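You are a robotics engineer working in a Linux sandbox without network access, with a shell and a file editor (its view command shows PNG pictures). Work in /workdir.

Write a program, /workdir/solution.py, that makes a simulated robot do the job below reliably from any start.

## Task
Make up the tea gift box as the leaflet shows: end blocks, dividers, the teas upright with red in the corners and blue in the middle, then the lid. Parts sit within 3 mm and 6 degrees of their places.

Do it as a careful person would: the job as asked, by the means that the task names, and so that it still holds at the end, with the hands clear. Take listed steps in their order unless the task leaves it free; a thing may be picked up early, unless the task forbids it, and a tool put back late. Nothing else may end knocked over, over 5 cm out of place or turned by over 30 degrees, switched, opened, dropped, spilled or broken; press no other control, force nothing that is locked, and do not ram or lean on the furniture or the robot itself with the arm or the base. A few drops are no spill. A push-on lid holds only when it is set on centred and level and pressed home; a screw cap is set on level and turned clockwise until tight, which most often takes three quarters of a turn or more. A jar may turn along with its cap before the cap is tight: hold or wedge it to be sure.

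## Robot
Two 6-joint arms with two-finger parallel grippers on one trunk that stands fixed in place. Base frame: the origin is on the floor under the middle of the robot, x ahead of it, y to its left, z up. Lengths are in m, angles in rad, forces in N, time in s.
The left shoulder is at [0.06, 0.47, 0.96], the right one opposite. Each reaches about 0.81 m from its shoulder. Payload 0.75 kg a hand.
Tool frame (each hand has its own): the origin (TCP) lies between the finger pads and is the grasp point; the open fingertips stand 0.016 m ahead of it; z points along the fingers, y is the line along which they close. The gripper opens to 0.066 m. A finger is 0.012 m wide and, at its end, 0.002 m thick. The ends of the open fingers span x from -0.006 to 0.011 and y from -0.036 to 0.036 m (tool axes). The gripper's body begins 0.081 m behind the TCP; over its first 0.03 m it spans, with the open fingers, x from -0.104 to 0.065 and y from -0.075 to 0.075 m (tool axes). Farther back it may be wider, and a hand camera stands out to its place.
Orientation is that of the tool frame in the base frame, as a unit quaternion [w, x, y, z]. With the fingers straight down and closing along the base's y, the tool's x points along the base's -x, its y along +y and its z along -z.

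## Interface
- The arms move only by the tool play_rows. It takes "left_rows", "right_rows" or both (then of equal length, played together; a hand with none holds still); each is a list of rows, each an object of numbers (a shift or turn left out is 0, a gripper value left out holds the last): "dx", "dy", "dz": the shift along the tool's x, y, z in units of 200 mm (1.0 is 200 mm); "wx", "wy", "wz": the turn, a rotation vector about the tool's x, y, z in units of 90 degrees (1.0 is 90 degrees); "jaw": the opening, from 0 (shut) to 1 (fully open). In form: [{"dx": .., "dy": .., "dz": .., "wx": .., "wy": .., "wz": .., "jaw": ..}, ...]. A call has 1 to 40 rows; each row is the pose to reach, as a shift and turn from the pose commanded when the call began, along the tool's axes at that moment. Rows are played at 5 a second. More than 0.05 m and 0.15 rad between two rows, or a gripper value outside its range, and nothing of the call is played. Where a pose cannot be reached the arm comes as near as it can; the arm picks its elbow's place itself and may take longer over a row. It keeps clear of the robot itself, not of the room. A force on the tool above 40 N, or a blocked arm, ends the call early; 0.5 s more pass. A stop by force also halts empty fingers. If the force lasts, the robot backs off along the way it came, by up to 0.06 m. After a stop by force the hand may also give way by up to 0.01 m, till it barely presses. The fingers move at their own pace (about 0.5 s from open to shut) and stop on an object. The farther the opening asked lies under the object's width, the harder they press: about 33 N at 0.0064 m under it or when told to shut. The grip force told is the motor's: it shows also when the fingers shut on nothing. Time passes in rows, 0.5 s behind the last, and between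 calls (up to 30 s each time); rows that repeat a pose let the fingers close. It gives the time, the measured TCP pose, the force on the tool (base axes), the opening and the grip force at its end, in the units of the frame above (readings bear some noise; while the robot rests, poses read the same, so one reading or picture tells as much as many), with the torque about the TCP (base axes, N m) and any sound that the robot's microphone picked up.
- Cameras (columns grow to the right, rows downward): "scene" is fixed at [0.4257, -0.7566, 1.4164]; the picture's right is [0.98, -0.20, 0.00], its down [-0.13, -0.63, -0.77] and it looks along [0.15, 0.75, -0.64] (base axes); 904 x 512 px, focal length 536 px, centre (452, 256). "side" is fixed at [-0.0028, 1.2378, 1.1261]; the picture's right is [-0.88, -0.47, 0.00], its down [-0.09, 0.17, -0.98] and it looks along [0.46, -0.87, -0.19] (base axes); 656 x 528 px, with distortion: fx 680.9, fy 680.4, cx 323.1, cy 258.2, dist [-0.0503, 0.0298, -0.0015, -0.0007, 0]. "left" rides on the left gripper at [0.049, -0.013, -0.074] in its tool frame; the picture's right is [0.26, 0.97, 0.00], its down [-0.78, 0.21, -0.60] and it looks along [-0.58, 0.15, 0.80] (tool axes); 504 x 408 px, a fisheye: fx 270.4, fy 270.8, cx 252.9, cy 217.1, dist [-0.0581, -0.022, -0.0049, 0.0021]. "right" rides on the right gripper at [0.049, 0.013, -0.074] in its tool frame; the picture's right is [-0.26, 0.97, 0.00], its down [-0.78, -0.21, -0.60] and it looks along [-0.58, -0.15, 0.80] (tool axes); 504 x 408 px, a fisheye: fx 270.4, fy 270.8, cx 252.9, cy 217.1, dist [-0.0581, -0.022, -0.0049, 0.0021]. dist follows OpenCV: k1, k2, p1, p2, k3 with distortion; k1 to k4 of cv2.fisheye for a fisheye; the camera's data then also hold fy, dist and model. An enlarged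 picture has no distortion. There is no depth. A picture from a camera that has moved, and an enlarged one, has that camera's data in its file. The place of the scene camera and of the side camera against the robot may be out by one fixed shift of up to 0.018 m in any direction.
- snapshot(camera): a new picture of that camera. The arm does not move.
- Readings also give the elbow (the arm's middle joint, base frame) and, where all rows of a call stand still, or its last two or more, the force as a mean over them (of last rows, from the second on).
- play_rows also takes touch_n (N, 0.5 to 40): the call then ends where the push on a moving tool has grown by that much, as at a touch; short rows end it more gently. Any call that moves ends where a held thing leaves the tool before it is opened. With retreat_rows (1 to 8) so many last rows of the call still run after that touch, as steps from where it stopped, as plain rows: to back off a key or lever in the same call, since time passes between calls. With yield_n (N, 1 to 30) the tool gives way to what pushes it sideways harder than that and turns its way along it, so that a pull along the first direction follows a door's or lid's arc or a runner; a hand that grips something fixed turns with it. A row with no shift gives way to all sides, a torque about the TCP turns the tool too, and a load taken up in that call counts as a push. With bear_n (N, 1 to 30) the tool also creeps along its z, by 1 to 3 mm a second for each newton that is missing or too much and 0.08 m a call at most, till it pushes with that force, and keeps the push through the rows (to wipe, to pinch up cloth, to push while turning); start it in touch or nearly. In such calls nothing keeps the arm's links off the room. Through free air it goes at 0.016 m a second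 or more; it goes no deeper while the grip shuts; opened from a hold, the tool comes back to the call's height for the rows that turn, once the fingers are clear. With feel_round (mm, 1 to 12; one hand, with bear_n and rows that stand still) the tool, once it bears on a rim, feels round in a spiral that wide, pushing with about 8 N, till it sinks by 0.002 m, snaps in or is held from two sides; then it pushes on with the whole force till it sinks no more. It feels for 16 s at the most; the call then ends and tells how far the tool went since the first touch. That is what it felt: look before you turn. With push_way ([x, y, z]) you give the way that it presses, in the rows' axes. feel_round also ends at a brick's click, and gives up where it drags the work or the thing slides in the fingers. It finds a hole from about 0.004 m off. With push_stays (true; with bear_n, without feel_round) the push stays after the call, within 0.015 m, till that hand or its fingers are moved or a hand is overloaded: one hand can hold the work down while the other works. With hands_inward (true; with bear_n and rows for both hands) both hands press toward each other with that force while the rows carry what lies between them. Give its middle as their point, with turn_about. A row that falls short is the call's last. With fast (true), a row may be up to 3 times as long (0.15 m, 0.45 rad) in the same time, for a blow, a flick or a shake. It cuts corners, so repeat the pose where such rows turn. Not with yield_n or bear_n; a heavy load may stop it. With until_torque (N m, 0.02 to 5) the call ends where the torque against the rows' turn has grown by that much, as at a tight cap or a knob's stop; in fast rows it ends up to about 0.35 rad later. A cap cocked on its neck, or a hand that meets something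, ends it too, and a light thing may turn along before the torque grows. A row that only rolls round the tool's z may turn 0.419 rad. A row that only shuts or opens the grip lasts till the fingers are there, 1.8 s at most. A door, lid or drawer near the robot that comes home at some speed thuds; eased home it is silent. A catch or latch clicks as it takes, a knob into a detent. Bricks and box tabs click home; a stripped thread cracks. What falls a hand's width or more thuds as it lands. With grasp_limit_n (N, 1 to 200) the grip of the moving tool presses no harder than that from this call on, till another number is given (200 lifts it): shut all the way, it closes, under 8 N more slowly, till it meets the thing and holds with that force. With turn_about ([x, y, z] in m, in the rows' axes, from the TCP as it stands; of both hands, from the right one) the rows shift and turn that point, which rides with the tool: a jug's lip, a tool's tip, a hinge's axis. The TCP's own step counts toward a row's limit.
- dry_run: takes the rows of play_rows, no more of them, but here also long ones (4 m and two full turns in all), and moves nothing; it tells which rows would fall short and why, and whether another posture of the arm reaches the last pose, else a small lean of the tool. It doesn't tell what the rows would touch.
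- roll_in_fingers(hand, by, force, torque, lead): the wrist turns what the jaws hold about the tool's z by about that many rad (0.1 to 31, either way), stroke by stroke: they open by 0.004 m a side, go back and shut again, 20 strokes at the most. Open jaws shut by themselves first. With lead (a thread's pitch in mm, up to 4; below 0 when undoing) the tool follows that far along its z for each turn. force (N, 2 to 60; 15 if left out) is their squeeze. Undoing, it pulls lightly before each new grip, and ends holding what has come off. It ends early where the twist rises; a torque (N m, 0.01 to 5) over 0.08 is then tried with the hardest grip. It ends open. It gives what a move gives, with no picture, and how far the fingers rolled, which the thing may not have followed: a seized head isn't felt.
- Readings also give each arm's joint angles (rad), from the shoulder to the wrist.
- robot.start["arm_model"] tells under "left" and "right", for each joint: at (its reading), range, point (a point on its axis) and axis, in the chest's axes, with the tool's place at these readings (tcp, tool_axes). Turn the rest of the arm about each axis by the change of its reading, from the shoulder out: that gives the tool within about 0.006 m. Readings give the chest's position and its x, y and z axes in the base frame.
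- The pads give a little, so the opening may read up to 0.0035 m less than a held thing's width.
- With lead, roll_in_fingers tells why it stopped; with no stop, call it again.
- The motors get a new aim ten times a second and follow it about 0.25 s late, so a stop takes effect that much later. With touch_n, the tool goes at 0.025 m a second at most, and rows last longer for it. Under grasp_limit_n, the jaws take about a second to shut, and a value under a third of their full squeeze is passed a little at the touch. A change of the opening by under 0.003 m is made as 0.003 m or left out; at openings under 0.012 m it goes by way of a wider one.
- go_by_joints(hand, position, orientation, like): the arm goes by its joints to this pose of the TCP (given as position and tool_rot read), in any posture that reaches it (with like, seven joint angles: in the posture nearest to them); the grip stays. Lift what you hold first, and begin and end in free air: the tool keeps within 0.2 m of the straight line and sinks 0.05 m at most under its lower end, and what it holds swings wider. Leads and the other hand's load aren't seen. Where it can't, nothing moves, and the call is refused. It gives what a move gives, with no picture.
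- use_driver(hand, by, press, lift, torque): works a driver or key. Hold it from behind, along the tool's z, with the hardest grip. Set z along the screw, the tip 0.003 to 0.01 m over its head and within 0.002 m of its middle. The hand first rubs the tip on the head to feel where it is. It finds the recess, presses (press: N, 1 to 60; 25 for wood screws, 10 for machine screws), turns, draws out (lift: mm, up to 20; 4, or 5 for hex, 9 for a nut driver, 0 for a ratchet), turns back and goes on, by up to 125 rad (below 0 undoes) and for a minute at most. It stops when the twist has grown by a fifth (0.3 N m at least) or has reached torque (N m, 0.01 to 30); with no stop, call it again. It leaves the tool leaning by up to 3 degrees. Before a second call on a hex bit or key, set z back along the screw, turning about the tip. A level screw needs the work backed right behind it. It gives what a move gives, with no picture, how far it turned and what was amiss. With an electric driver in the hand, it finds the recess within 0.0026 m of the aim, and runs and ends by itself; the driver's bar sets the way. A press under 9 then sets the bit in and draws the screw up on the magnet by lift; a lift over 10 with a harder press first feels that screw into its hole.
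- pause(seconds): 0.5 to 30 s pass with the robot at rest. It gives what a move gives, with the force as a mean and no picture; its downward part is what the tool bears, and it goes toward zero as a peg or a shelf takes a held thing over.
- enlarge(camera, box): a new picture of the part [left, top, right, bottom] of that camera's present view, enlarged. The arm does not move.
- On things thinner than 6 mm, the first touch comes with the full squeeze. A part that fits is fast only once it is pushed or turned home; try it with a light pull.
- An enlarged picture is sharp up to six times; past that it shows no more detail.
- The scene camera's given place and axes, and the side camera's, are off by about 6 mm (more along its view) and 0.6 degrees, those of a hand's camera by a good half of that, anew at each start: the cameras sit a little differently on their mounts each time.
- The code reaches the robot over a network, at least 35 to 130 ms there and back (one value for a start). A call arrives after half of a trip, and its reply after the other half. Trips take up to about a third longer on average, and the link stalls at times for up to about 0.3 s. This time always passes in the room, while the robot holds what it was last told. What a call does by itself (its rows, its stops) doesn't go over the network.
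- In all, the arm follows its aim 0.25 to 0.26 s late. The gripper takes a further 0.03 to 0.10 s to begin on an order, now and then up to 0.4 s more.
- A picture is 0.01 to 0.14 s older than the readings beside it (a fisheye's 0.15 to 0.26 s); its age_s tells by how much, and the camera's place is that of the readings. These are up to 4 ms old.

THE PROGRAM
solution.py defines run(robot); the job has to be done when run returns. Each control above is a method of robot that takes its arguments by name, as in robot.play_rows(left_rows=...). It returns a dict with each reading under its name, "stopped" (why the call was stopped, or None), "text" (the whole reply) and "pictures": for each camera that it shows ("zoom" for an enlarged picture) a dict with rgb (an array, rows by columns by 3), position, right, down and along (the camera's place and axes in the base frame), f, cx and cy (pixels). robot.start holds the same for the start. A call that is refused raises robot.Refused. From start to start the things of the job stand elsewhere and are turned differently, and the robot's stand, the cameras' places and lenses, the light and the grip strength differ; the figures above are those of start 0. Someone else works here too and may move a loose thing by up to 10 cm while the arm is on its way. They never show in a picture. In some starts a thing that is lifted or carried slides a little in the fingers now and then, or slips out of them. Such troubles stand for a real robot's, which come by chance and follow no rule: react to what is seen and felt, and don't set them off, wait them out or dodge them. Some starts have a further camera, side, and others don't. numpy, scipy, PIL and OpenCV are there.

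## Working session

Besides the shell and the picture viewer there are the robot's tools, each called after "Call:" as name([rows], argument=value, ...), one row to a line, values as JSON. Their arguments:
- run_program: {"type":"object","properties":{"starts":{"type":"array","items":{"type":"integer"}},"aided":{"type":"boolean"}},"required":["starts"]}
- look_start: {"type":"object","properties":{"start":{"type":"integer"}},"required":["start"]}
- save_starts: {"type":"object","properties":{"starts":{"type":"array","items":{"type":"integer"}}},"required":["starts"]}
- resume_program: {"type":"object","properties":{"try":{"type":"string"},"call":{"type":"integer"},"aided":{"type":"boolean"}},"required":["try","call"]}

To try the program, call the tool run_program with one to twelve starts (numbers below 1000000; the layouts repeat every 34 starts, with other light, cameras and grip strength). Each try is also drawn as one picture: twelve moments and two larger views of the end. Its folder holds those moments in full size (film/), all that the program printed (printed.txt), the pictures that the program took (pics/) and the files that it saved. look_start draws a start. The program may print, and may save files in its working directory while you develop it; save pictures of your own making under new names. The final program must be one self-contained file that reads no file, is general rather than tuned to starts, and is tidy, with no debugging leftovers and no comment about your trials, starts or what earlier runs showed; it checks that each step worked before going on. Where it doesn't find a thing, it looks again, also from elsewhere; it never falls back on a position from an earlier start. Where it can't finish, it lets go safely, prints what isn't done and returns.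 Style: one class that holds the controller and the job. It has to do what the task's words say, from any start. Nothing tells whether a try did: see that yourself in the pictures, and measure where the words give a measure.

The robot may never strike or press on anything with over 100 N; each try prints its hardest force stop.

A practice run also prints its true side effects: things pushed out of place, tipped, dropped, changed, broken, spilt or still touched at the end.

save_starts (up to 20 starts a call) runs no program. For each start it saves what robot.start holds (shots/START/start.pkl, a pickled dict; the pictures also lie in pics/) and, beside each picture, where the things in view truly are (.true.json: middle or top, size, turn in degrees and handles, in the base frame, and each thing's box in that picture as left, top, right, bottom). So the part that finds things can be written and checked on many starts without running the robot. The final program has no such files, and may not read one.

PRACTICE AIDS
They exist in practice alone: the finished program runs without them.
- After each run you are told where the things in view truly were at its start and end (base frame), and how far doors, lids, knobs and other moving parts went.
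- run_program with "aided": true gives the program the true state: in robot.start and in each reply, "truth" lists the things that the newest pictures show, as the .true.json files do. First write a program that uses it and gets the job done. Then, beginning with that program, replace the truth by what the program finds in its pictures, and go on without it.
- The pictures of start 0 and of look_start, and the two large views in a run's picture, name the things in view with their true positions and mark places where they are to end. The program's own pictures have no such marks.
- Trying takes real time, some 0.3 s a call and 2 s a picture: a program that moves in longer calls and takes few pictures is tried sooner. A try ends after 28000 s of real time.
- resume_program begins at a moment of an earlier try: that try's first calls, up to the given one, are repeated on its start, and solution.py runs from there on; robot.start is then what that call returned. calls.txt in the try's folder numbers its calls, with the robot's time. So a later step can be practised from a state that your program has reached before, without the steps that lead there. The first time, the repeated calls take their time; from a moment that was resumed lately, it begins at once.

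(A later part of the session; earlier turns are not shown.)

```bash
cd /workdir; cat src/10_geom* src/15_arm* src/20_shapes* src/35_grasps* 
```

```text
import itertools
import math
from types import SimpleNamespace as Bag

import cv2
import numpy as np
from scipy.linalg import block_diag
from scipy.spatial import ConvexHull
from scipy.spatial.transform import Rotation

MM = 1e-3
DEG = math.pi / 180


# ---------------------------------------------------------------- poses (4 x 4 matrices)

def pose(rotation=None, position=(0, 0, 0)):
    T = np.eye(4)
    if rotation is not None:
        T[:3, :3] = rotation
    T[:3, 3] = position
    return T


def shift(x=0.0, y=0.0, z=0.0):
    return pose(None, (x, y, z))


def inv(T):
    return pose(T[:3, :3].T, -T[:3, :3].T @ T[:3, 3])


def apply(T, points):
    return np.asarray(points) @ T[:3, :3].T + T[:3, 3]


def rot(vector):
    return cv2.Rodrigues(np.asarray(vector, float))[0]


def rot_y(angle):
    c, s = math.cos(angle), math.sin(angle)
    return np.array([[c, 0, s], [0, 1, 0], [-s, 0, c]])


def rot_z(angle):
    c, s = math.cos(angle), math.sin(angle)
    return np.array([[c, -s, 0], [s, c, 0], [0, 0, 1]])


def rotvec(rotation):
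    return Rotation.from_matrix(rotation).as_rotvec()


def twist(v):
    """The pose that shifts by v[:3] and turns by the rotation vector v[3:]."""
    return pose(rot(v[3:]), v[:3])


def untwist(T):
    return np.r_[T[:3, 3], rotvec(T[:3, :3])]


def adjoint(T):
    """Takes a small twist in T's own frame to the frame in which T is given."""
    A = np.zeros((6, 6))
    A[:3, :3] = A[3:, 3:] = T[:3, :3]
    A[:3, 3:] = np.cross(T[:3, 3], T[:3, :3].T).T
    return A


def flat(x, y, yaw, z=0.0):
    return pose(rot_z(yaw), (x, y, z))


def yaw_of(T):
    return math.atan2(T[1, 0] - T[0, 1], T[0, 0] + T[1, 1])


def wrap(angle, period=2 * math.pi):
    return (angle + period / 2) % period - period / 2


def lean_of(T):
    return math.acos(min(1.0, T[2, 2]))


def between(A, B, t):
    turn = rot(t * rotvec(A[:3, :3].T @ B[:3, :3]))
    return pose(A[:3, :3] @ turn, A[:3, 3] + t * (B[:3, 3] - A[:3, 3]))


def gap(A, B):
    """Distance and angle between two poses."""
    return np.linalg.norm(A[:3, 3] - B[:3, 3]), np.linalg.norm(rotvec(A[:3, :3].T @ B[:3, :3]))


# ---------------------------------------------------------------- an arm, seen from its shoulder
# Joints: waist, shoulder, elbow, forearm roll, wrist pitch, wrist roll.

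UPPER_ARM, BEND, FOREARM, WRIST = math.hypot(0.3, 0.06), math.atan2(0.06, 0.3), 0.3, 0.1997
JOINT_LOW = np.array([-2.0, -1.2, 0.55, -1.5, 0.2, -2.95])
JOINT_HIGH = np.array([2.0, 1.15, 2.7, 1.5, 2.1, 2.95])
JOINT_SLACK = np.array([0.1, 0.1, 0.2, 0.2, 0.1, 0.12])     # what plans leave for corrections
PINCH = shift(4 * MM, 0, 16 * MM)           # the middle between the fingertips, in the tool's frame
JAW_SPAN = 66 * MM


def arm_pose(q):
    """The tool's pose at these joint angles, and its twist for a turn of each joint."""
    waist = rot_z(q[0])
    fore = waist @ rot_y(q[1] + q[2])
    rolled = fore @ rot_z(q[3])
    R = rolled @ rot_y(q[4]) @ rot_z(q[5])
    elbow = waist @ rot_y(q[1] + BEND)[:, 2] * UPPER_ARM
    wrist = elbow + fore[:, 2] * FOREARM
    tool = wrist + R[:, 2] * WRIST
    axes = np.array([waist[:, 2], waist[:, 1], waist[:, 1], fore[:, 2], rolled[:, 1], R[:, 2]])
    levers = tool - np.array([np.zeros(3), np.zeros(3), elbow, wrist, wrist, wrist])
    return pose(R, tool), np.hstack([np.cross(axes, levers) @ R, axes @ R]).T


def arm_joints(T):
    """The joint angles for one tool pose or an array of them; beyond reach the arm is straight."""
    x, y, z = np.moveaxis(T[..., :3, 3] - T[..., :3, 2] * WRIST, -1, 0)
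    waist, out = np.arctan2(y, x), np.hypot(x, y)
    cosine = np.clip((out ** 2 + z ** 2 - UPPER_ARM ** 2 - FOREARM ** 2) / (2 * UPPER_ARM * FOREARM), -1, 1)
    elbow = np.arccos(cosine)
    upper = np.arctan2(out, z) - np.arctan2(FOREARM * np.sin(elbow), UPPER_ARM + FOREARM * cosine)
    ca, sa, cf, sf = (f(a)[..., None] for a in (waist, upper + elbow) for f in (np.cos, np.sin))
    radial = ca * T[..., 0, :3] + sa * T[..., 1, :3]
    across = ca * T[..., 1, :3] - sa * T[..., 0, :3]
    under, ahead = cf * radial - sf * T[..., 2, :3], sf * radial + cf * T[..., 2, :3]
    return np.stack([waist, upper - BEND, elbow + BEND, np.arctan2(across[..., 2], under[..., 2]),
                     np.arccos(np.clip(ahead[..., 2], -1, 1)), np.arctan2(ahead[..., 1], -ahead[..., 0])], -1)


def usual_lag(q):
    """How far the joints come to rest from their aims, when they were rising and when falling."""
    reach = UPPER_ARM * math.sin(q[1] + BEND) + FOREARM * math.sin(q[1] + q[2])
    return np.array([[-3, 5, 1, -3.5, -5, -2.5], [3, 70 * reach, 17, 3.5, 5, 2.5]]) * 1e-3


def pointing(yaw, tilt=0.0, lean=0.0):
    """A tool that points down, tilted toward yaw about the line of its jaws and leaning along it."""
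    return pose(rot_z(yaw) @ rot((lean, 0, 0)) @ rot_y(math.pi - tilt))


# ---------------------------------------------------------------- shapes of the parts
# A shape is a set of convex solids, for occlusion, and of the edges that a camera sees.
# Its origin is in the middle of its foot. Measures are in millimetres until shape() is done.

NONE, GREEN, RED, YELLOW, BLUE, DARK, WHITE, WOOD, HAND = range(9)


def extrude(outline, axis, low, high):
    """Corners and edges of a flat outline drawn out along an axis."""
    a, b = (np.insert(np.array(outline, float), axis, level, axis=1) for level in (low, high))
    edges = np.concatenate([np.stack([a, np.roll(a, 1, 0)], 1), np.stack([b, np.roll(b, 1, 0)], 1),
                            np.stack([a, b], 1)])
    return np.vstack([a, b]), edges


def rectangle(x, y):
    return [(-x, -y), (x, -y), (x, y), (-x, y)]


def circle(radius, count=24):
    angles = np.arange(count) * 2 * math.pi / count
    return radius * np.c_[np.cos(angles), np.sin(angles)]


def cuboid(xs, ys, zs):
    return np.array([(x, y, z) for x in xs for y in ys for z in zs], float)


def shape(solids, edges=(), drums=(), top=None, repeats=2):
    """solids: (corners, colour); edges: arrays of end points; drums: (radius, low, high).

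    top is the height at which it is known by its outline; it looks the same `repeats` times a turn.
    """
    planes = []
    for corners, _ in solids:
        faces = ConvexHull(corners * MM).equations
        planes.append(faces[np.unique(np.round(faces, 6) + 0.0, axis=0, return_index=True)[1]])
    corners = np.vstack([c for c, _ in solids]) * MM
    low, high = corners.min(0), corners.max(0)
    return Bag(planes=np.vstack(planes), starts=np.cumsum([0] + [len(p) for p in planes[:-1]]),
               colours=np.array([c for _, c in solids]), low=low, high=high, repeats=repeats,
               middle=(low + high) / 2, radius=np.linalg.norm(high - low) / 2,
               edges=np.concatenate(edges) * MM if len(edges) else np.zeros((0, 2, 3)),
               drums=np.array(drums).reshape(-1, 3) * MM, top=high[2] if top is None else top * MM,
               solids=solids, upright=None)


def box_shape(x=88.5, y=72.5, height=40.0, wall=2.5, floor=4.0):
    solids = []
    for s in (-1, 1):
        solids += [(cuboid((-x, x), (s * y, s * (y - wall)), (0, height)), GREEN),
                   (cuboid((s * x, s * (x - wall)), (-y, y), (0, height)), GREEN)]
    solids.append((cuboid((-x + wall, x - wall), (-y + wall, y - wall), (0, floor)), WHITE))
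    return shape(solids, [extrude(rectangle(x, y), 2, 0, height)[1],
                          extrude(rectangle(x - wall, y - wall), 2, floor, height)[1]])


def block_shape(x=8.0, y=68.5, height=56.0, at=23.5, groove=1.9, depth=5.7):
    """The grooves are in the face at +x."""
    outline = [(-x, y), (-x, -y), (x, -y)]
    for c in (-at, at):
        outline += [(x, c - groove), (x - depth, c - groove), (x - depth, c + groove), (x, c + groove)]
    solids = [(cuboid((-x, x - depth), (-y, y), (0, height)), DARK)]
    solids += [(cuboid((x - depth, x), ys, (0, height)), DARK)
               for ys in ((-y, -at - groove), (groove - at, at - groove), (at + groove, y))]
    return shape(solids, [extrude(outline + [(x, y)], 2, 0, height)[1]], repeats=1)


def divider_shape(x, slots_up, colour, y=1.6, height=36.0, at=23.5, slot=1.8, bevel=2.0):
    """It runs along x; two slots reach half way in from the top or from the bottom."""
    def place(points):
        return [(a, b if slots_up else height - b) for a, b in points]

    half, solids = height / 2, []
    outline = [(x - bevel, height), (x, height - bevel), (x, bevel), (x - bevel, 0),
               (bevel - x, 0), (-x, bevel), (-x, height - bevel), (bevel - x, height)]
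    solids.append(place([(x, half), (x, bevel), (x - bevel, 0), (bevel - x, 0), (-x, bevel), (-x, half)]))
    for c in (-at, at):
        outline += [(c - slot - bevel, height), (c - slot, height - bevel), (c - slot, half),
                    (c + slot, half), (c + slot, height - bevel), (c + slot + bevel, height)]
    for a, b in ((-x, -at - slot), (slot - at, at - slot), (at + slot, x)):
        solids.append(place([(a, half), (a, height - bevel), (a + bevel, height),
                             (b - bevel, height), (b, height - bevel), (b, half)]))
    solids = [(extrude(s, 1, -y, y)[0], colour) for s in solids]
    if not slots_up:
        solids.append((cuboid((bevel - x, x - bevel), (-y, y), (height, height + 0.05)), WHITE))
    return shape(solids, [extrude(place(outline), 1, -y, y)[1]])


def carton_shape(colour, half=20.5, height=53.0, inset=0.35):
    """Its edges are rounded, so they are seen a little inside its measures."""
    corners, edges = extrude(rectangle(half - inset, half - inset), 2, inset, height - inset)
    return shape([(corners, colour)], [edges], repeats=4)


def tube_shape(radius=20.5, height=52.5):
    return shape([(extrude(circle(radius), 2, 0, height)[0], YELLOW)], drums=[(radius, 0, height)], repeats=16)


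def lying_shape(form, looks=None, repeats=1):
    """A shape that has fallen over, with its top toward x; it may be known by the looks of a plainer one.

    tipped is the upright shape's pose in its frame. A tube's outline is at half its height.
    """
    looks = looks or form
    tipped = pose(rot_y(math.pi / 2) @ rot_z(math.pi / 2), (-form.middle[2], 0, form.high[1] + form.low[2]))
    solids = [(apply(tipped, corners * MM) / MM, colour) for corners, colour in looks.solids]
    lying = shape(solids, top=tipped[2, 3] / MM if len(form.drums) else None, repeats=repeats)
    lying.upright, lying.looks, lying.tipped = form, looks, tipped
    return lying


def slab_shape(x=8.0, y=68.5, height=56.0):
    """A block whose grooves may be on either side."""
    corners, edges = extrude(rectangle(x, y), 2, 0, height)
    return shape([(corners, DARK)], [edges])


def lid_shape(x=92.2, y=76.0, height=36.0, knob=12.0, top=58.0):
    """The gold border and ring that are printed on it are thin layers."""
    corners, edges = extrude(rectangle(x, y), 2, 0, height)
    borders, radii = [rectangle(84.3, 68.2), rectangle(83.0, 66.9)], (30.5, 28.4)
    layers = [(extrude(outline, 2, height - 1, height + 0.02 * (k + 1))[0], (YELLOW, GREEN)[k % 2])
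              for k, outline in enumerate(borders + [circle(radius) for radius in radii])]
    return shape([(corners, GREEN), (extrude(circle(knob, 16), 2, height, top)[0], WOOD)] + layers,
                 [edges] + [extrude(outline, 2, height, height)[1][:4] for outline in borders],
                 [(radius, height, height) for radius in radii], top=height)


def rack_shape(dividers=(), x=85.0, y=62.5, height=18.0):
    """dividers: (shape, offset from the rack's origin) of those that are to count as part of it."""
    corners, edges = extrude(rectangle(x, y), 2, 0, height)
    solids = [(corners, WOOD)] + [(c + at / MM, colour) for form, at in dividers for c, colour in form.solids]
    return shape(solids, [edges] + [(form.edges + at) / MM for form, at in dividers], repeats=1)


def leaflet_shape(y=213.0, height=266.0, back=154.0):
    """Its origin is in the middle of its front foot."""
    corners, _ = extrude([(0, 0), (back, height), (back + 3, height), (back + 3, 0)], 1, -y, y)
    front = corners[[0, 1, 5, 4]]
    return shape([(corners, WHITE)], [np.stack([front, np.roll(front, 1, 0)], 1)], top=0.0, repeats=1)


def fingers_shape(opening, colour=HAND):
    """Both fingers, in the frame of the pinch. They are wedges that meet at their tips."""
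    solids, edges = [], []
    for side in (-1, 1):
        def level(h, xs, outer):
            return [(x, side * (opening / MM / 2 + y), -h) for x in xs for y in (0.098 * h, outer)]

        tip, knee, waist = (level(h, (-5.1 - 0.357 * h, 5.1 + 0.194 * h), 1.25 + 0.452 * h) for h in (0, 46, 54))
        root = waist + level(66, (-28, 26), 31) + level(76, (-28, 27), 31) + level(97, (-20, 20), 31)
        solids += [(np.array(tip + waist), colour), (np.array(root), colour)]
        edges += list(zip(tip, knee)) + [(tip[0], tip[2]), (tip[2], tip[3])]
    return shape(solids, [np.array(edges)])


def hiding_shape(*spans):
    """A rough shape that only serves to tell what the robot hides."""
    return shape([(cuboid(*span), HAND) for span in spans])


GRIPPER = hiding_shape(((-24, 24), (-78, 78), (-78, -115)), ((-108, 72), (-32, 32), (-62, -125)),
                       ((-38, 38), (-42, 42), (-100, -225)))
LINK = hiding_shape(((-45, 45), (-45, 45), (-30, 330)))
SHAPES = {'box': box_shape(), 'lid': lid_shape(), 'rack': rack_shape(), 'leaflet': leaflet_shape(),
          'block': block_shape(), 'long': divider_shape(74.0, True, WHITE),
          'cross': divider_shape(68.5, False, WOOD), 'red': carton_shape(RED), 'blue': carton_shape(BLUE),
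          'yellow': tube_shape()}
RACK_PLACES = [(kind, np.array([0, (k - 1.5) * 32, 10]) * MM) for k, kind in enumerate(['long', 'cross'] * 2)]
FULL_RACK = rack_shape([(SHAPES[kind], at) for kind, at in RACK_PLACES])


# ---------------------------------------------------------------- the job's places and grasps
# The work frame is the base frame with its origin raised to the bench top.

BENCH_HEIGHT = 0.74                         # a first guess; the pictures measure it
FLOOR, PITCH = 4 * MM, 47 * MM              # the box's floor, and from cell to cell
CLEAR = 80 * MM                             # what is carried passes over everything at this height
STAND_FRONT = 0.24                          # the robot's own stand is higher than the parts
PICTURE = [110, 30, 400, 300]               # the part of a hand camera's view that is used
TALL_PICTURE = [130, 0, 380, 280]           # the same with a divider in the hand
TEAS, DIVIDERS = ('yellow', 'blue', 'red'), ('long', 'cross')
ON_END = lying_shape(SHAPES['block'], slab_shape(), 2)      # a flat block is righted by way of its end
LYING = {'block': lying_shape(ON_END, repeats=2), **{kind: lying_shape(SHAPES[kind]) for kind in TEAS}}
# Spots that stand out from what is a step to either side, and do not when the thing is turned round, in mm.
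MARKS = {'block': (cuboid((4.2, 5.8), (-23.5, 23.5), (56,)), (0, 6.5, 0)),
         'rack': (cuboid((-23.5, 23.5), (-48, 16), (46,)), (6.5, 0, 0)),
         'yellow': (cuboid((11.4, 12.2, 13.0), (-3, 3), (41,)), (5, 0, 0)),
         **dict.fromkeys(('red', 'blue'), (cuboid((3, 6), range(-8, 9, 2), (41,)), (0, 4, 0)))}
COUNTS = {'box': 1, 'lid': 1, 'rack': 1, 'leaflet': 1, 'block': 2, 'red': 4, 'yellow': 4, 'blue': 1}
SURVEYS = {'left': np.array([(0.42, 0.10), (0.62, 0.10), (0.63, 0.38), (0.40, 0.36)]),
           'right': np.array([(0.48, 0.03), (0.42, -0.14), (0.64, -0.12), (0.65, -0.42), (0.40, -0.40)])}
PLACES = (
    [('block', flat(-side * 77.3 * MM, 0, math.pi * (side < 0), FLOOR)) for side in (1, -1)]
    + [('long', flat(0, side * PITCH / 2, 0, FLOOR)) for side in (1, -1)]
    + [('cross', flat(side * PITCH / 2, 0, math.pi / 2, FLOOR)) for side in (1, -1)]
    + [('yellow', flat(i * PITCH, j * PITCH, 0, FLOOR)) for i, j in ((1, 0), (-1, 0), (0, 1), (0, -1))]
    + [('blue', flat(0, 0, 0, FLOOR))]
    + [('red', flat(i * PITCH, j * PITCH, 0, FLOOR)) for i in (1, -1) for j in (1, -1)]
    + [('lid', flat(0, 0, 0, 27 * MM))])
MIDDLE = 10                                 # once this place is filled, the teas hide the dividers
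SEATED = (1.2, 1.2, 0.6, 0.6, 0.6, 1.2)     # the doubt of a part's pose in its place
LEANING = np.array([36 * MM, 0, 8 * MM, 0, -1, 0])      # the twist of a block that tips out over the box's wall
PHASES = (('block',), ('long',), ('cross',), TEAS + ('lid',))
UNREACHABLE = 60.0                          # a cost from which on a way of holding is ruled out
EXTRA_MOVE = 3.5                            # the cost of setting a part down on the way, or of a drag


def hand_points(opening):
    """Points on the outside of the fingers, the gripper's body and its cameras, in the tool's frame."""
    points = [(4 + x, side * (opening / MM / 2 + 1.25 + 0.452 * h), 16 - h) for side in (-1, 1)
              for h in (0, 5, 10, 16, 24, 36, 50, 66) for x in (-5.1 - 0.357 * h, 0, 5.1 + 0.194 * h)]
    for xs, ys, zs in (((-20, 20), (-75, 75), (-81,)), ((35, 67), (-28, 0, 28), (-68, -95)),
                       ((-104, -70), (-25, 25), (-81, -120)), ((-40, 40), (-40, 40), (-190,))):
        points += list(cuboid(xs, ys, zs))
    return np.array(points) * MM


def carry_points(poses, points):
    """The points at each of an array of poses."""
    return np.swapaxes(poses[..., :3, :3] @ points.T + poses[..., :3, 3:], -1, -2)


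def grip(width, opening, force, top, depth, yaws, tilts, weight, leans=(0,), offsets=(0,)):
    """How a part is held, in millimetres, newtons and degrees; weight is how much exactness it needs.

    The tool's poses are in the part's frame. Leaning and off-centre ones only serve to move it about the
    bench; held are the poses once the part has turned square to the fingers, and ends how it is set down.
    """
    def tools(ways):
        return np.array([flat(0, 0, yaw * DEG, (top - depth) * MM) @ shift(offset * MM)
                         @ pointing(0, tilt * DEG, lean * DEG) @ inv(PINCH) for yaw, tilt, lean, offset in ways])

    ways = np.array(list(itertools.product(yaws, tilts, leans, offsets)), float)
    _, tilt, lean, offset = ways.T
    return Bag(width=width * MM, opening=opening * MM, force=force, weight=weight, tools=tools(ways),
               held=tools(ways * (1, 1, 0, 1)), ends=np.tile(np.eye(4), (len(ways), 1, 1)),
               centred=offset == 0, plain=(lean == 0) & (offset == 0) & (tilt < 45),
               cost=((tilt - 3) / 22) ** 2 + (tilt < 0) * 0.3 + (lean / 7) ** 2 + np.abs(offset) / 25)


def lying_grip(form, ahead, force, depth, yaws, leans, offsets):
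    """A fallen part is held ahead of its middle and stood up, or else laid down where that can be done."""
    _, half, top = form.high / MM
    lying = grip(2 * half, JAW_SPAN / MM, force, top, depth, yaws, LYING_TILTS, 1.4, leans, offsets)
    tools, held = shift(ahead * MM) @ lying.tools, shift(ahead * MM) @ lying.held
    room = carry_points(inv(form.tipped) @ held, hand_points(JAW_SPAN))[..., 2].min(1)
    stands = lying.centred & (room > 10 * MM) & ((inv(form.tipped) @ held)[:, 2, 2] < -0.45)
    vars(lying).update(tools=np.r_[tools[stands], lying.tools], held=np.r_[held[stands], lying.held],
                       plain=np.r_[np.zeros(stands.sum(), bool), stands & lying.plain],
                       ends=np.r_[[inv(form.tipped)] * stands.sum(), lying.ends],
                       cost=np.r_[lying.cost[stands], lying.cost + 3 * EXTRA_MOVE])
    return lying


def grip_of(thing):
    if not thing.form.upright:
        return GRIPS[thing.kind]
    return LYING_GRIPS['tea' if thing.kind in TEAS else 'on end' if thing.form is ON_END else 'flat']


def gate(level, play, search=(0, 0), aside=0.0, pitch=0.0, sway=0.0):
    """A rim or a gap that a part has to pass on its way in, in millimetres and degrees.

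    level is the height of the middle of its foot there, play how far off it may be along its own axes, and
    search how far apart further tries are along the box's. It is held aside along its length and pitched,
    with one end or the other leading, and the wrist sways it about to feel for the gap.
    """
    return Bag(level=level * MM, play=np.array(play) * MM, search=np.array(search) * MM, sway=sway * DEG,
               offsets=[pose(rot_y(end * pitch * DEG), (end * aside * MM, 0, 0)) for end in (1, -1)])


TILTS = (-20, -10, 0, 7, 14, 21, 28)
FAR_TILTS = TILTS + (35, 42, 49, 56)
GRIPS = {'block': grip(16, 36, 26, 56, 12, (90, -90), FAR_TILTS, 1.2, (0, -15, 15, -28, 28, -39, 39), (0, -30, -52)),
         'long': grip(3, 16, 30, 36, 11, (0,), TILTS, 2.0),
         'cross': grip(3, 16, 30, 36, 10, (0,), TILTS, 1.4),
         'red': grip(41, 62, 10, 52.5, 10, (0,), FAR_TILTS, 1.4, (0, -18, 18, -28, 28), (0, -9)),
         'yellow': grip(41, 62, 10, 52.5, 10, (0,), FAR_TILTS, 1.4),
         'lid': grip(22, 50, 30, 58, 12, range(0, 180, 20), TILTS + (35,), 1.5)}
GRIPS['blue'] = GRIPS['red']
LYING_TILTS = (-48, -41, -34, -17, 0, 17, 34, 41, 48, 54)
LYING_GRIPS = {'tea': lying_grip(LYING['red'], 10, 10, 23.5, (0, 90, 180, 270), (0, -18, 18), (0, -9)),
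               'flat': lying_grip(LYING['block'], 52, 26, 9, (0, 180), (0,), (0, -48)),
               'on end': lying_grip(ON_END, 14, 26, 18, (0, 180), (0,), (0,))}
GATES = {'block': [gate(40, (4, 3, 3), (2, 2))],
         'long': [gate(67.2, (1.2, 1.0, 2), (1.0, 0.5), pitch=-5, sway=2.2),
                  gate(54.3, (4, 4, 7), (0.8, 0.3), aside=-1.5, pitch=-5, sway=2.2)],
         'cross': [gate(40, (0.9, 0.9, 2), (0.6, 1.1)), gate(22, (2.5, 1.0, 3), (2.4, 0))],
         **dict.fromkeys(TEAS, [gate(60, (1.5, 1.5, 3), (-1.5, 0.5)), gate(40, (0.8, 0.8, 2.5), (1.3, 1.5))])}
PROBE_DEPTH = 5.5 * MM
PROBES = ((0, 0), (1, 1), (1, -1), (-1, 1), (-1, -1), (0, 0))
BLOCK_ENTRY, BLOCK_SLANTS = shift(34 * MM), np.array([flat(36 * MM, 0, turn * DEG) for turn in (24, -24)])
WALL_PINCHES = np.array([shift(x * MM, y * MM, 28 * MM) @ pointing(yaw * DEG + turn, tilt * DEG) @ inv(PINCH)
                         for along in (-47, 0, 47) for side in (1, -1)
                         for x, y, yaw in ((along, side * 71.2, 0), (side * 87.2, along * 0.8, 90))
                         for turn in (0, math.pi) for tilt in (0, 12, 24, 34)])
WALL_COSTS = 8 * (1 + WALL_PINCHES[:, 2, 2])
SIDE_PINCHES = WALL_PINCHES[np.abs(WALL_PINCHES[:, 1, 1]) > 0.9]    # these stay free once the blocks are in
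WALL_OPENING = 22 * MM


def symmetries(form):
    return np.array([flat(0, 0, 2 * math.pi * k / form.repeats) for k in range(form.repeats)])


def turned_like(T, wanted, repeats):
    """Of the poses in which a shape looks as at T, the one whose yaw is nearest to the wanted one's."""
    apart = yaw_of(wanted) - yaw_of(T)
    return T @ flat(0, 0, apart - wrap(apart, 2 * math.pi / repeats))


def corners_of(form):
    return cuboid(*zip(form.low, form.high))


def footprint(form):
    """Points at most 25 mm apart over the rectangle that a shape covers."""
    xs, ys = (np.linspace(low, high, int((high - low) / 0.025) + 2) for low, high in zip(form.low[:2], form.high))
    return cuboid(xs, ys, (0,))


def distance_to(form, T, points):
    """About how far points are from a shape at pose T; below zero they are in it."""
    local = apply(inv(T), points)
    apart = np.maximum(form.low - local, local - form.high).max(-1)
    near = apart < 30 * MM
    heights = local[near] @ form.planes[:, :3].T + form.planes[:, 3]
    apart[near] = np.maximum.reduceat(heights, form.starts, axis=1).min(1) if near.any() else 0
    return apart


def flat_distance(form, poses, points):
    """How far the nearest of some points is from a shape's footprint, at each of an array of poses."""
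    local = (points[:, :2] - poses[..., None, :2, 3]) @ poses[..., :2, :2]
    beyond = np.maximum(form.low[:2] - local, local - form.high[:2])
    return (np.linalg.norm(np.maximum(beyond, 0), axis=-1) + np.minimum(beyond.max(-1), 0)).min(-1)


def lifted(poses, height):
    poses = poses.copy()
    poses[..., 2, 3] += height
    return poses


Setback = RuntimeWarning                    # a step went wrong, and the job goes on from what is seen
```

```bash
cd /workdir; cat src/60_handle* 
```

```text
    # ------------------------------------------------------------ handling the parts

    def set_jaws(self, arm, opening, **options):
        if not self.send(arm, [arm.command], opening, **options):
            self.anchor(arm)

    def hover(self, arm, tool, opening=None, extra=0.0):
        """Clears the other arm away and travels to a pose straight over this one."""
        self.make_room(arm)
        points = self.outer_points(arm) if opening is None else hand_points(opening)
        self.travel(arm, lifted(tool, self.clear_height() + extra - apply(tool, points)[:, 2].min()), opening)

    def need(self, arm, thing, *others):
        """Looks at a thing that has to be in view; the box may also show by what stands in it."""
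        for _ in range(2):
            seen = self.look(arm, thing, *others)
            if thing in seen or len({id(other) for other in seen if other.parent is thing}) > 2:
                return
        thing.lost |= thing.parent is None and self.setbacks > 0
        raise Setback(f'the {thing.kind} is not seen where it should be')

    @staticmethod
    def grips(arm, width):
        """Whether the shut fingers have something of this width between them."""
        return max(width - 5 * MM, 0.7 * MM) < arm.opening < 1.1 * width + 3 * MM

    def close_on(self, arm, thing, grasp, opening, width, force):
        """Brings the fingers round a thing by sight and shuts them."""
        def sighted(*others):
            expected, form = self.where(thing), thing.form
            self.need(arm, thing, *others)
            distance, angle = gap(expected, self.where(thing))
            if distance > 25 * MM or angle > 15 * DEG or thing.form is not form:
                raise Setback(f'the {thing.kind} has moved')
            return self.where(thing) @ grasp

        self.hover(arm, self.where(thing) @ grasp, opening)
        self.glide(arm, lifted(sighted(*[thing.parent] * bool(thing.parent)), 21 * MM), learn=0.7)
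        goal, tips = sighted(), PINCH[None, :3, 3]
        axes = rot_z(math.atan2(goal[1, 1], goal[0, 1]))
        self.home_in(arm, lifted(goal, 20 * MM), tips, axes, np.array([3, 4, 6]) * MM)
        self.home_in(arm, goal, tips, axes, np.array([1.3, 2.5, 2.0]) * MM)
        self.set_jaws(arm, 0.0, grasp_limit_n=force)
        if not self.grips(arm, width):
            self.set_jaws(arm, opening)
            raise Setback(f'the fingers did not shut on the {thing.kind}')

    def pick(self, move):
        """Takes a part up. In a leaning grasp it may stay upright or turn square to the fingers."""
        arm, thing, grip = move.arm, move.thing, grip_of(move.thing)
        move.width = np.ptp(corners_of(thing.form) @ move.held[:3, 1]) if thing.form.upright else grip.width
        self.close_on(arm, thing, move.grasp, grip.opening, move.width, grip.force)
        off = untwist(inv(PINCH) @ inv(self.where(arm.hand)) @ self.where(thing) @ move.grasp @ PINCH)
        kept = (1, 0, 1, 0, 1, len(thing.form.drums))
        sigmas = (1.5, 0.25, 0.25, 0.6, 0.5, 0.35) if grip.width < 5 * MM else (1.2, 1.2, 1.1, 1.2, 1.2, 0.7)
        square, upright = (PINCH @ twist(off * kept) @ inv(tool @ PINCH) for tool in (move.held, move.grasp))
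        doubt = untwist(inv(square) @ upright) / 2
        self.put(thing, arm.hand, square @ twist(doubt), sigmas)
        self.cov[thing.at, thing.at] += np.outer(doubt, doubt)
        self.move, move.tries = move, 0
        self.rise(arm)
        self.need(arm, thing)

    def lay_on_bench(self, thing, T, doubt):
        if thing.form.upright and T[2, 0] > 0.7:
            thing.form, T = thing.form.upright, T @ thing.form.tipped
            thing.sides_known = thing.form is not SHAPES['block']
        self.put(thing, None, flat(T[0, 3], T[1, 3], yaw_of(T)), (doubt, doubt, 0, 0, 0, doubt))

    def set_down(self, arm, thing, target):
        self.hover(arm, target @ inv(thing.pose))
        self.look(arm, thing, extra=3)
        self.glide(arm, lifted(target, 12 * MM) @ inv(thing.pose), learn=0.7)
        self.look(arm, thing)
        self.glide(arm, lifted(target, -0.5 * MM) @ inv(thing.pose), step=6 * MM, learn=0)
        self.set_jaws(arm, grip_of(thing).opening)
        self.lay_on_bench(thing, self.where(thing), 4)
        self.move = None
        self.lift(arm, 25 * MM)
        self.need(arm, thing)

    def handy_spot(self, arm, thing, grasp):
        """The free spot at which the arm holds a part best in this grasp."""
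        spots = self.free_spots(thing)
        costs = self.hold_costs((spots @ grasp)[None])[self.arms.index(arm), 0]
        return spots[np.argmin(costs + self.crowding(spots @ grasp, grip_of(thing).opening, [thing]))]

    def true_up(self, arm, thing):
        """Presses a divider that has pivoted in the fingers onto the bench, which turns it back."""
        grasp = pose(self.move.held[:3, :3], (inv(thing.pose) @ PINCH)[:3, 3]) @ inv(PINCH)
        tool = self.handy_spot(arm, thing, grasp) @ grasp
        self.hover(arm, tool)
        self.glide(arm, lifted(tool, -1 * MM), step=4 * MM, learn=0)
        self.put(thing, arm.hand, inv(grasp), (2, 0.25, 1.5, 0.6, 1.5, 0.35))
        self.rise(arm)
        self.need(arm, thing)

    def drag(self, site):
        """Pinches a wall of the box and draws it over the bench."""
        sweeps = self.sweeps([site])
        costs = self.drag_costs(sweeps)[0] + self.brush_costs(sweeps[0])
        side, pinch = np.unravel_index(costs.argmin(), costs.shape)
        arm, box = self.arms[side], self.box
        if costs.min() >= UNREACHABLE:
            raise Setback('the box is out of reach')
        self.close_on(arm, box, WALL_PINCHES[pinch], WALL_OPENING, 3 * MM, 14)
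        start, held = box.pose, inv(box.pose) @ self.where(arm.hand)
        distance, angle = gap(start, site)
        count = int(max(distance / (14 * MM), angle / 0.08)) + 4
        eased = (1 - np.cos(np.linspace(0, math.pi, count + 1)[1:])) / 2
        try:
            tools = np.array([between(start, site, t) @ held for t in eased])
            self.play(arm, self.joints_for(arm, lifted(tools, 1 * MM)), learn=0)
        finally:
            self.lay_on_bench(box, self.where(arm.hand) @ inv(held), 6)
            self.set_jaws(arm, WALL_OPENING)
        self.rise(arm)
        self.need(arm, box)

    def seat_of(self, kind, target):
        """Where the parts that are in the box leave room for the next one, in the box's frame."""
        if kind in DIVIDERS:
            a, b = (apply(thing.pose, (0, 0, 18 * MM))[:2] for thing in self.guides(kind))
            return flat(*(a + b) / 2, wrap(math.atan2(a[1] - b[1], a[0] - b[0]), math.pi / 2)) @ target
        if kind in TEAS:
            middle = np.abs(target[:2, 3]) < PITCH / 2
            return shift(*np.where(middle, self.drift, self.drift / 2 + 0.7 * MM * np.sign(target[:2, 3]))) @ target
        return target

    def guides(self, kind):
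        return {'long': self.filled[:2], 'cross': self.filled[2:4]}.get(kind, [])

    def over(self, thing, seat, height):
        """The tool pose at which a held part is over a seat in the box, with its foot at this height."""
        return self.where(self.box) @ lifted(seat, height - seat[2, 3]) @ inv(thing.pose)

    def in_box(self, thing):
        return inv(self.where(self.box)) @ self.where(thing)

    def watch(self, arm, thing):
        """Looks at a held part, and at the box and the parts that guide it."""
        self.need(arm, thing, self.box, *self.guides(thing.kind))

    def has_reached(self, thing, seat, height, margin):
        """Whether no corner of a held part's foot is more than a margin over where it was to go."""
        feet = corners_of(thing.form)[::2]
        wanted = apply(lifted(seat, height - seat[2, 3]), feet)
        return (apply(self.in_box(thing), feet) - wanted)[:, 2].max() < margin

    def pass_gate(self, arm, thing, gate, mouth):
        """Lines a held part up by sight just over a gap and feels its way in; False if it is held up."""
        self.glide(arm, self.over(thing, mouth(gate), gate.level + (8 if gate.sway else 12) * MM))
        self.watch(arm, thing)
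        goal = self.over(thing, mouth(gate), gate.level + 3.5 * MM)
        self.home_in(arm, goal, apply(thing.pose, corners_of(thing.form)[::2]), (goal @ thing.pose)[:3, :3], gate.play)
        t = np.linspace(0, 1, 41)[1:] if gate.sway else np.ones(1)
        heights = gate.level + np.interp(t, (0, 1), (2.5 * MM, -PROBE_DEPTH))
        path = self.joints_for(arm, np.array([self.over(thing, mouth(gate), height) for height in heights]))
        path[:, 5] += gate.sway * np.sin(8 * math.pi * t)
        self.play(arm, path, learn=0)
        for other in (thing, *self.guides(thing.kind)):
            self.loosen(other, 0.5)
        self.loosen(self.box, 0.25)
        self.watch(arm, thing)
        return self.has_reached(thing, mouth(gate), gate.level - PROBE_DEPTH, 3.0 * MM)

    def pass_gates(self, arm, thing, target):
        """Takes a held part through its gates, trying round about; gives the seat that it found, or None.

        A divider's end that is held up pivots in the fingers, so the other end leads next.
        """
        def mouth(gate):
            return shift(*nudge) @ self.seat_of(thing.kind, target) @ gate.offsets[end]

        gates, outward = GATES[thing.kind], np.where(target[:2, 3] < -MM, -1, 1)
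        level, misses = 0, [0] * len(gates)
        while level < len(gates):
            if sum(misses) == len(PROBES):
                return None
            gate = gates[level]
            nudge = PROBES[misses[level]] * gate.search * outward * (0.7, 1.0, 1.4)[self.move.tries % 3]
            if level == 0:
                nudge[0] -= 0.04 * target[0, 3] * (thing.kind in TEAS)
                end = int(inv(thing.pose)[0, 2] - self.move.held[0, 2] > 0.11)
            if self.pass_gate(arm, thing, gate, mouth):
                level += 1
                continue
            misses[level] += 1
            if level and not self.has_reached(thing, mouth(gates[0]), gates[0].level - PROBE_DEPTH, 2.5 * MM):
                level = 0
        return shift(*nudge / 2) @ self.seat_of(thing.kind, target)

    def sink(self, arm, thing, seat, height):
        """Lowers a part that has found its way in, once more where it is nearly there; False if it is held up."""
        start = self.in_box(thing)[2, 3]
        for level in np.linspace(start, height, int(abs(start - height) / (19 * MM)) + 2)[1:]:
            for nearly in (9 * MM, 0):
                self.glide(arm, self.over(thing, seat, level), step=4 * MM, learn=0)
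                for other in (thing, *self.guides(thing.kind)):
                    self.loosen(other, 0.2)
                self.watch(arm, thing)
                if self.has_reached(thing, seat, max(level, seat[2, 3]), 5 * MM):
                    break
                if not self.has_reached(thing, seat, max(level, seat[2, 3]), nearly):
                    return False
        return True

    def trim(self, arm, thing, target, height):
        """Shifts a part that is in its place to the very middle of its play; a divider takes the others along."""
        for content in np.array([0.8, 0.8, 0.9, 1.0, 1.2, 1.5, 1.9]) * MM:
            off = np.linalg.norm((self.in_box(thing) - target)[:2, 3])
            if off < content:
                return
            self.play(arm, self.joints_for(arm, self.over(thing, target, height))[None], learn=0.6)
            if off > 3.5 * MM:
                self.loosen(thing, 0.5)
                self.watch(arm, thing)

    def shove_box(self, target, x, y):
        """Takes the box to have been pushed along by a held part, along the axes of that part's place."""
        self.lay_on_bench(self.box, self.box.pose @ target @ shift(x, y) @ inv(target), 2.5)

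    def fit_block(self, arm, thing, target):
        """Turns a block that is between the box's sides square to them, and pushes it up to the end wall."""
        self.glide(arm, self.over(thing, self.in_box(thing), 27 * MM), learn=0)
        self.glide(arm, self.over(thing, target @ BLOCK_ENTRY, 25 * MM), learn=0)
        self.watch(arm, thing)
        self.glide(arm, self.over(thing, target @ shift(7 * MM), FLOOR + 6 * MM), step=8 * MM, learn=0.3)
        self.watch(arm, thing)
        self.glide(arm, self.over(thing, target @ shift(-6 * MM), FLOOR + 5 * MM), step=3 * MM, learn=0)
        self.shove_box(target, min((inv(target) @ self.in_box(thing))[0, 3], 0), 0)
        self.watch(arm, thing)
        return self.has_reached(thing, target, FLOOR, 10 * MM)

    def fit_lid(self, arm, lid, target):
        """Hooks one corner of the lid over the box's, draws the box along by it and lets the rest down."""
        def held(out, height, tip):
            seat = target @ pose(rot(np.array([-1.2, 1, 0]) * tip * DEG), np.array([out, out, 0]) * MM)
            return self.over(lid, seat, height * MM)

        self.glide(arm, held(0, 79, 2.5))
        self.watch(arm, lid)
        stages = np.array([(0, 70, 2.5), (0.5, 55, 2.5), (2.5, 42.5, 2.5), (-4, 42, 2.5), (-6, 33, 0)])
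        goal, feet = held(*stages[0]), apply(lid.pose, corners_of(lid.form)[::2])
        self.home_in(arm, goal, feet, (goal @ lid.pose)[:3, :3], np.array([1.0, 1.0, 2]) * MM)
        way = [held(*stage) for a, b in zip(stages, stages[1:]) for stage in np.linspace(a, b, 9)[1:]]
        self.play(arm, self.joints_for(arm, np.array(way)), learn=0)
        self.loosen(lid, 0.3)
        self.shove_box(target, -5 * MM, -5 * MM)
        self.watch(arm, lid)
        return self.has_reached(lid, target, 33 * MM, 8 * MM) and self.sink(arm, lid, target, target[2, 3] - 4 * MM)

    def work_in(self, arm, thing, target):
        """Takes a held part through its gates and down to its place; False if it is held up on the way."""
        kind, rest, slant = thing.kind, target[2, 3], np.eye(4)
        if kind == 'block':
            slant = min(BLOCK_SLANTS, key=lambda slant: self.strain(arm, self.over(thing, target @ slant, 0.06)))
        self.hover(arm, self.over(thing, target @ slant, 0.0))
        if kind == 'lid':
            return self.fit_lid(arm, thing, target)
        self.need(arm, self.box, thing)
        seat = self.pass_gates(arm, thing, target @ slant)
        if seat is None:
            return False
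        if kind == 'block':
            return self.fit_block(arm, thing, target)
        if kind in TEAS:
            seat = target
            rest += min(self.drop_height(self.over(thing, seat, rest)[None], thing)[0], 20 * MM)
        if not self.sink(arm, thing, seat, rest + 1 * MM):
            return False
        if kind != 'long':
            self.trim(arm, thing, target, rest + 1 * MM)
        return True

    def insert(self, arm, thing, index, target):
        """Puts a held part in its place in the box and lets it go."""
        if not self.work_in(arm, thing, target):
            raise Setback(f'the {thing.kind} does not go in')
        self.set_jaws(arm, GRIPS[thing.kind].width + (7 if thing.kind in TEAS else 13) * MM)
        self.move = None
        self.count_in(thing, index, target)
        self.lift(arm, 25 * MM)
        self.confirm(arm, index)

    def count_in(self, thing, index, near):
        """Takes a part to lie in a place, turned about as at another pose in the box."""
        self.filled[index], thing.form, thing.lost = thing, SHAPES[thing.kind], False
        self.put(thing, self.box, turned_like(PLACES[index][1], near, thing.form.repeats), SEATED)

    def misfit(self, index):
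        """How far aside a part is from its place, how high over it, and by what angle it is turned."""
        thing = self.filled[index]
        place = turned_like(PLACES[index][1], thing.pose, thing.form.repeats)
        angle = lean_of(thing.pose) if len(thing.form.drums) else gap(place, thing.pose)[1]
        return np.linalg.norm((thing.pose - place)[:2, 3]), (thing.pose - place)[2, 3], angle

    def confirm(self, arm, index):
        """Looks whether a part lies in its place; one that does not counts as spare again."""
        thing = self.filled[index]
        for tries in range(3):
            seen = thing in self.view_box(arm, 0.5 * tries)
            aside, high, angle = self.misfit(index)
            if seen and (tries == 2 or aside < 4.5 * MM and high < 5 * MM):
                break
            self.loosen(self.box, 1.5)
            for other, part in enumerate(self.filled):
                if part:
                    self.count_in(part, other, part.pose)
            if tries:
                self.put(thing, self.box, lifted(thing.pose, 5 * MM), (4, 4, 9, 4, 4, 4))
        crooked = thing.kind in TEAS and aside > 2.8 * MM and self.setbacks < 2
        if not seen or high > 5 * MM or angle > 6 * DEG or crooked and self.pick_costs(thing).min() < UNREACHABLE:
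            self.filled[index], thing.lost = None, not seen
            raise Setback(f'the {thing.kind} does not lie in its place')

    def snug(self, index):
        """Pinches a block and the wall behind it together."""
        block, grip = self.filled[index], GRIPS['block']
        grasps = PLACES[index][1] @ shift(-2 * MM, 0, -20 * MM) @ grip.tools[grip.plain]
        tools = self.box.pose @ grasps
        costs = self.hold_costs(tools[None])[:, 0] + self.crowding(tools, 38 * MM, [block]) + grip.cost[grip.plain]
        costs[[arm not in self.free_arms() for arm in self.arms]] = UNREACHABLE
        side, best = np.unravel_index(costs.argmin(), costs.shape)
        if costs[side, best] < UNREACHABLE:
            arm = self.arms[side]
            self.close_on(arm, self.box, grasps[best], 38 * MM, 18.5 * MM, 10)
            self.set_jaws(arm, 34 * MM)
            self.put(block, self.box, PLACES[index][1], (0.7, 1.2, 0.4, 0.4, 0.4, 0.5))
            self.loosen(self.box, 1.0)
            self.view_box(arm)

    def view_box(self, arm, turn=0.0):
        """Looks into the box from above."""
        tools = np.array([self.aim_at(arm, self.box.pose[:2, 3], 0.13, roll) for roll in (0, 0.8, -0.8, 1.6, -1.6)])
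        turns = np.abs(self.joints_for(arm, tools)[:, 5] - arm.q[5] - turn)
        self.travel(arm, tools[np.argmin(self.strain(arm, tools) + turns)], JAW_SPAN)
        return self.look(arm, self.box, *[thing for thing in self.filled if thing], extra=0)

    def rehearse(self, arm, tool):
        """Looks at the box from where the hand will be with the lid, which shows the arm's error just there."""
        parts = [thing for thing in self.filled if thing]
        self.hover(arm, self.where(self.box) @ tool, GRIPS['lid'].opening, 70 * MM)
        self.need(arm, self.box, *parts)
        self.glide(arm, lifted(self.where(self.box) @ tool, 30 * MM))
        self.loosen(self.box, 0.5)
        self.look(arm, self.box, *parts)

    def carry_out(self, move):
        if move.cost >= UNREACHABLE:
            raise Setback(f'no way is found to move the {move.thing.kind}')
        self.turn_frame(move.thing, move.turn)
        if move.thing.kind == 'lid' and move.place is not None:
            self.rehearse(move.arm, move.target @ move.grasp)
        self.pick(move)
        self.deliver()

    def deliver(self):
        """Takes the held part where it is to go. One that keeps failing is set aside, to be taken anew."""
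        move, arm, thing = self.move, self.move.arm, self.move.thing
        move.tries += 1
        if thing.kind in DIVIDERS and gap(inv(thing.pose), move.held)[1] > 11 * DEG:
            self.true_up(arm, thing)
        if move.tries > 2 and thing.kind not in DIVIDERS:
            self.set_down(arm, thing, self.handy_spot(arm, thing, inv(thing.pose)))
        elif move.place is None:
            self.set_down(arm, thing, move.target)
        else:
            self.insert(arm, thing, move.place, move.target)
```

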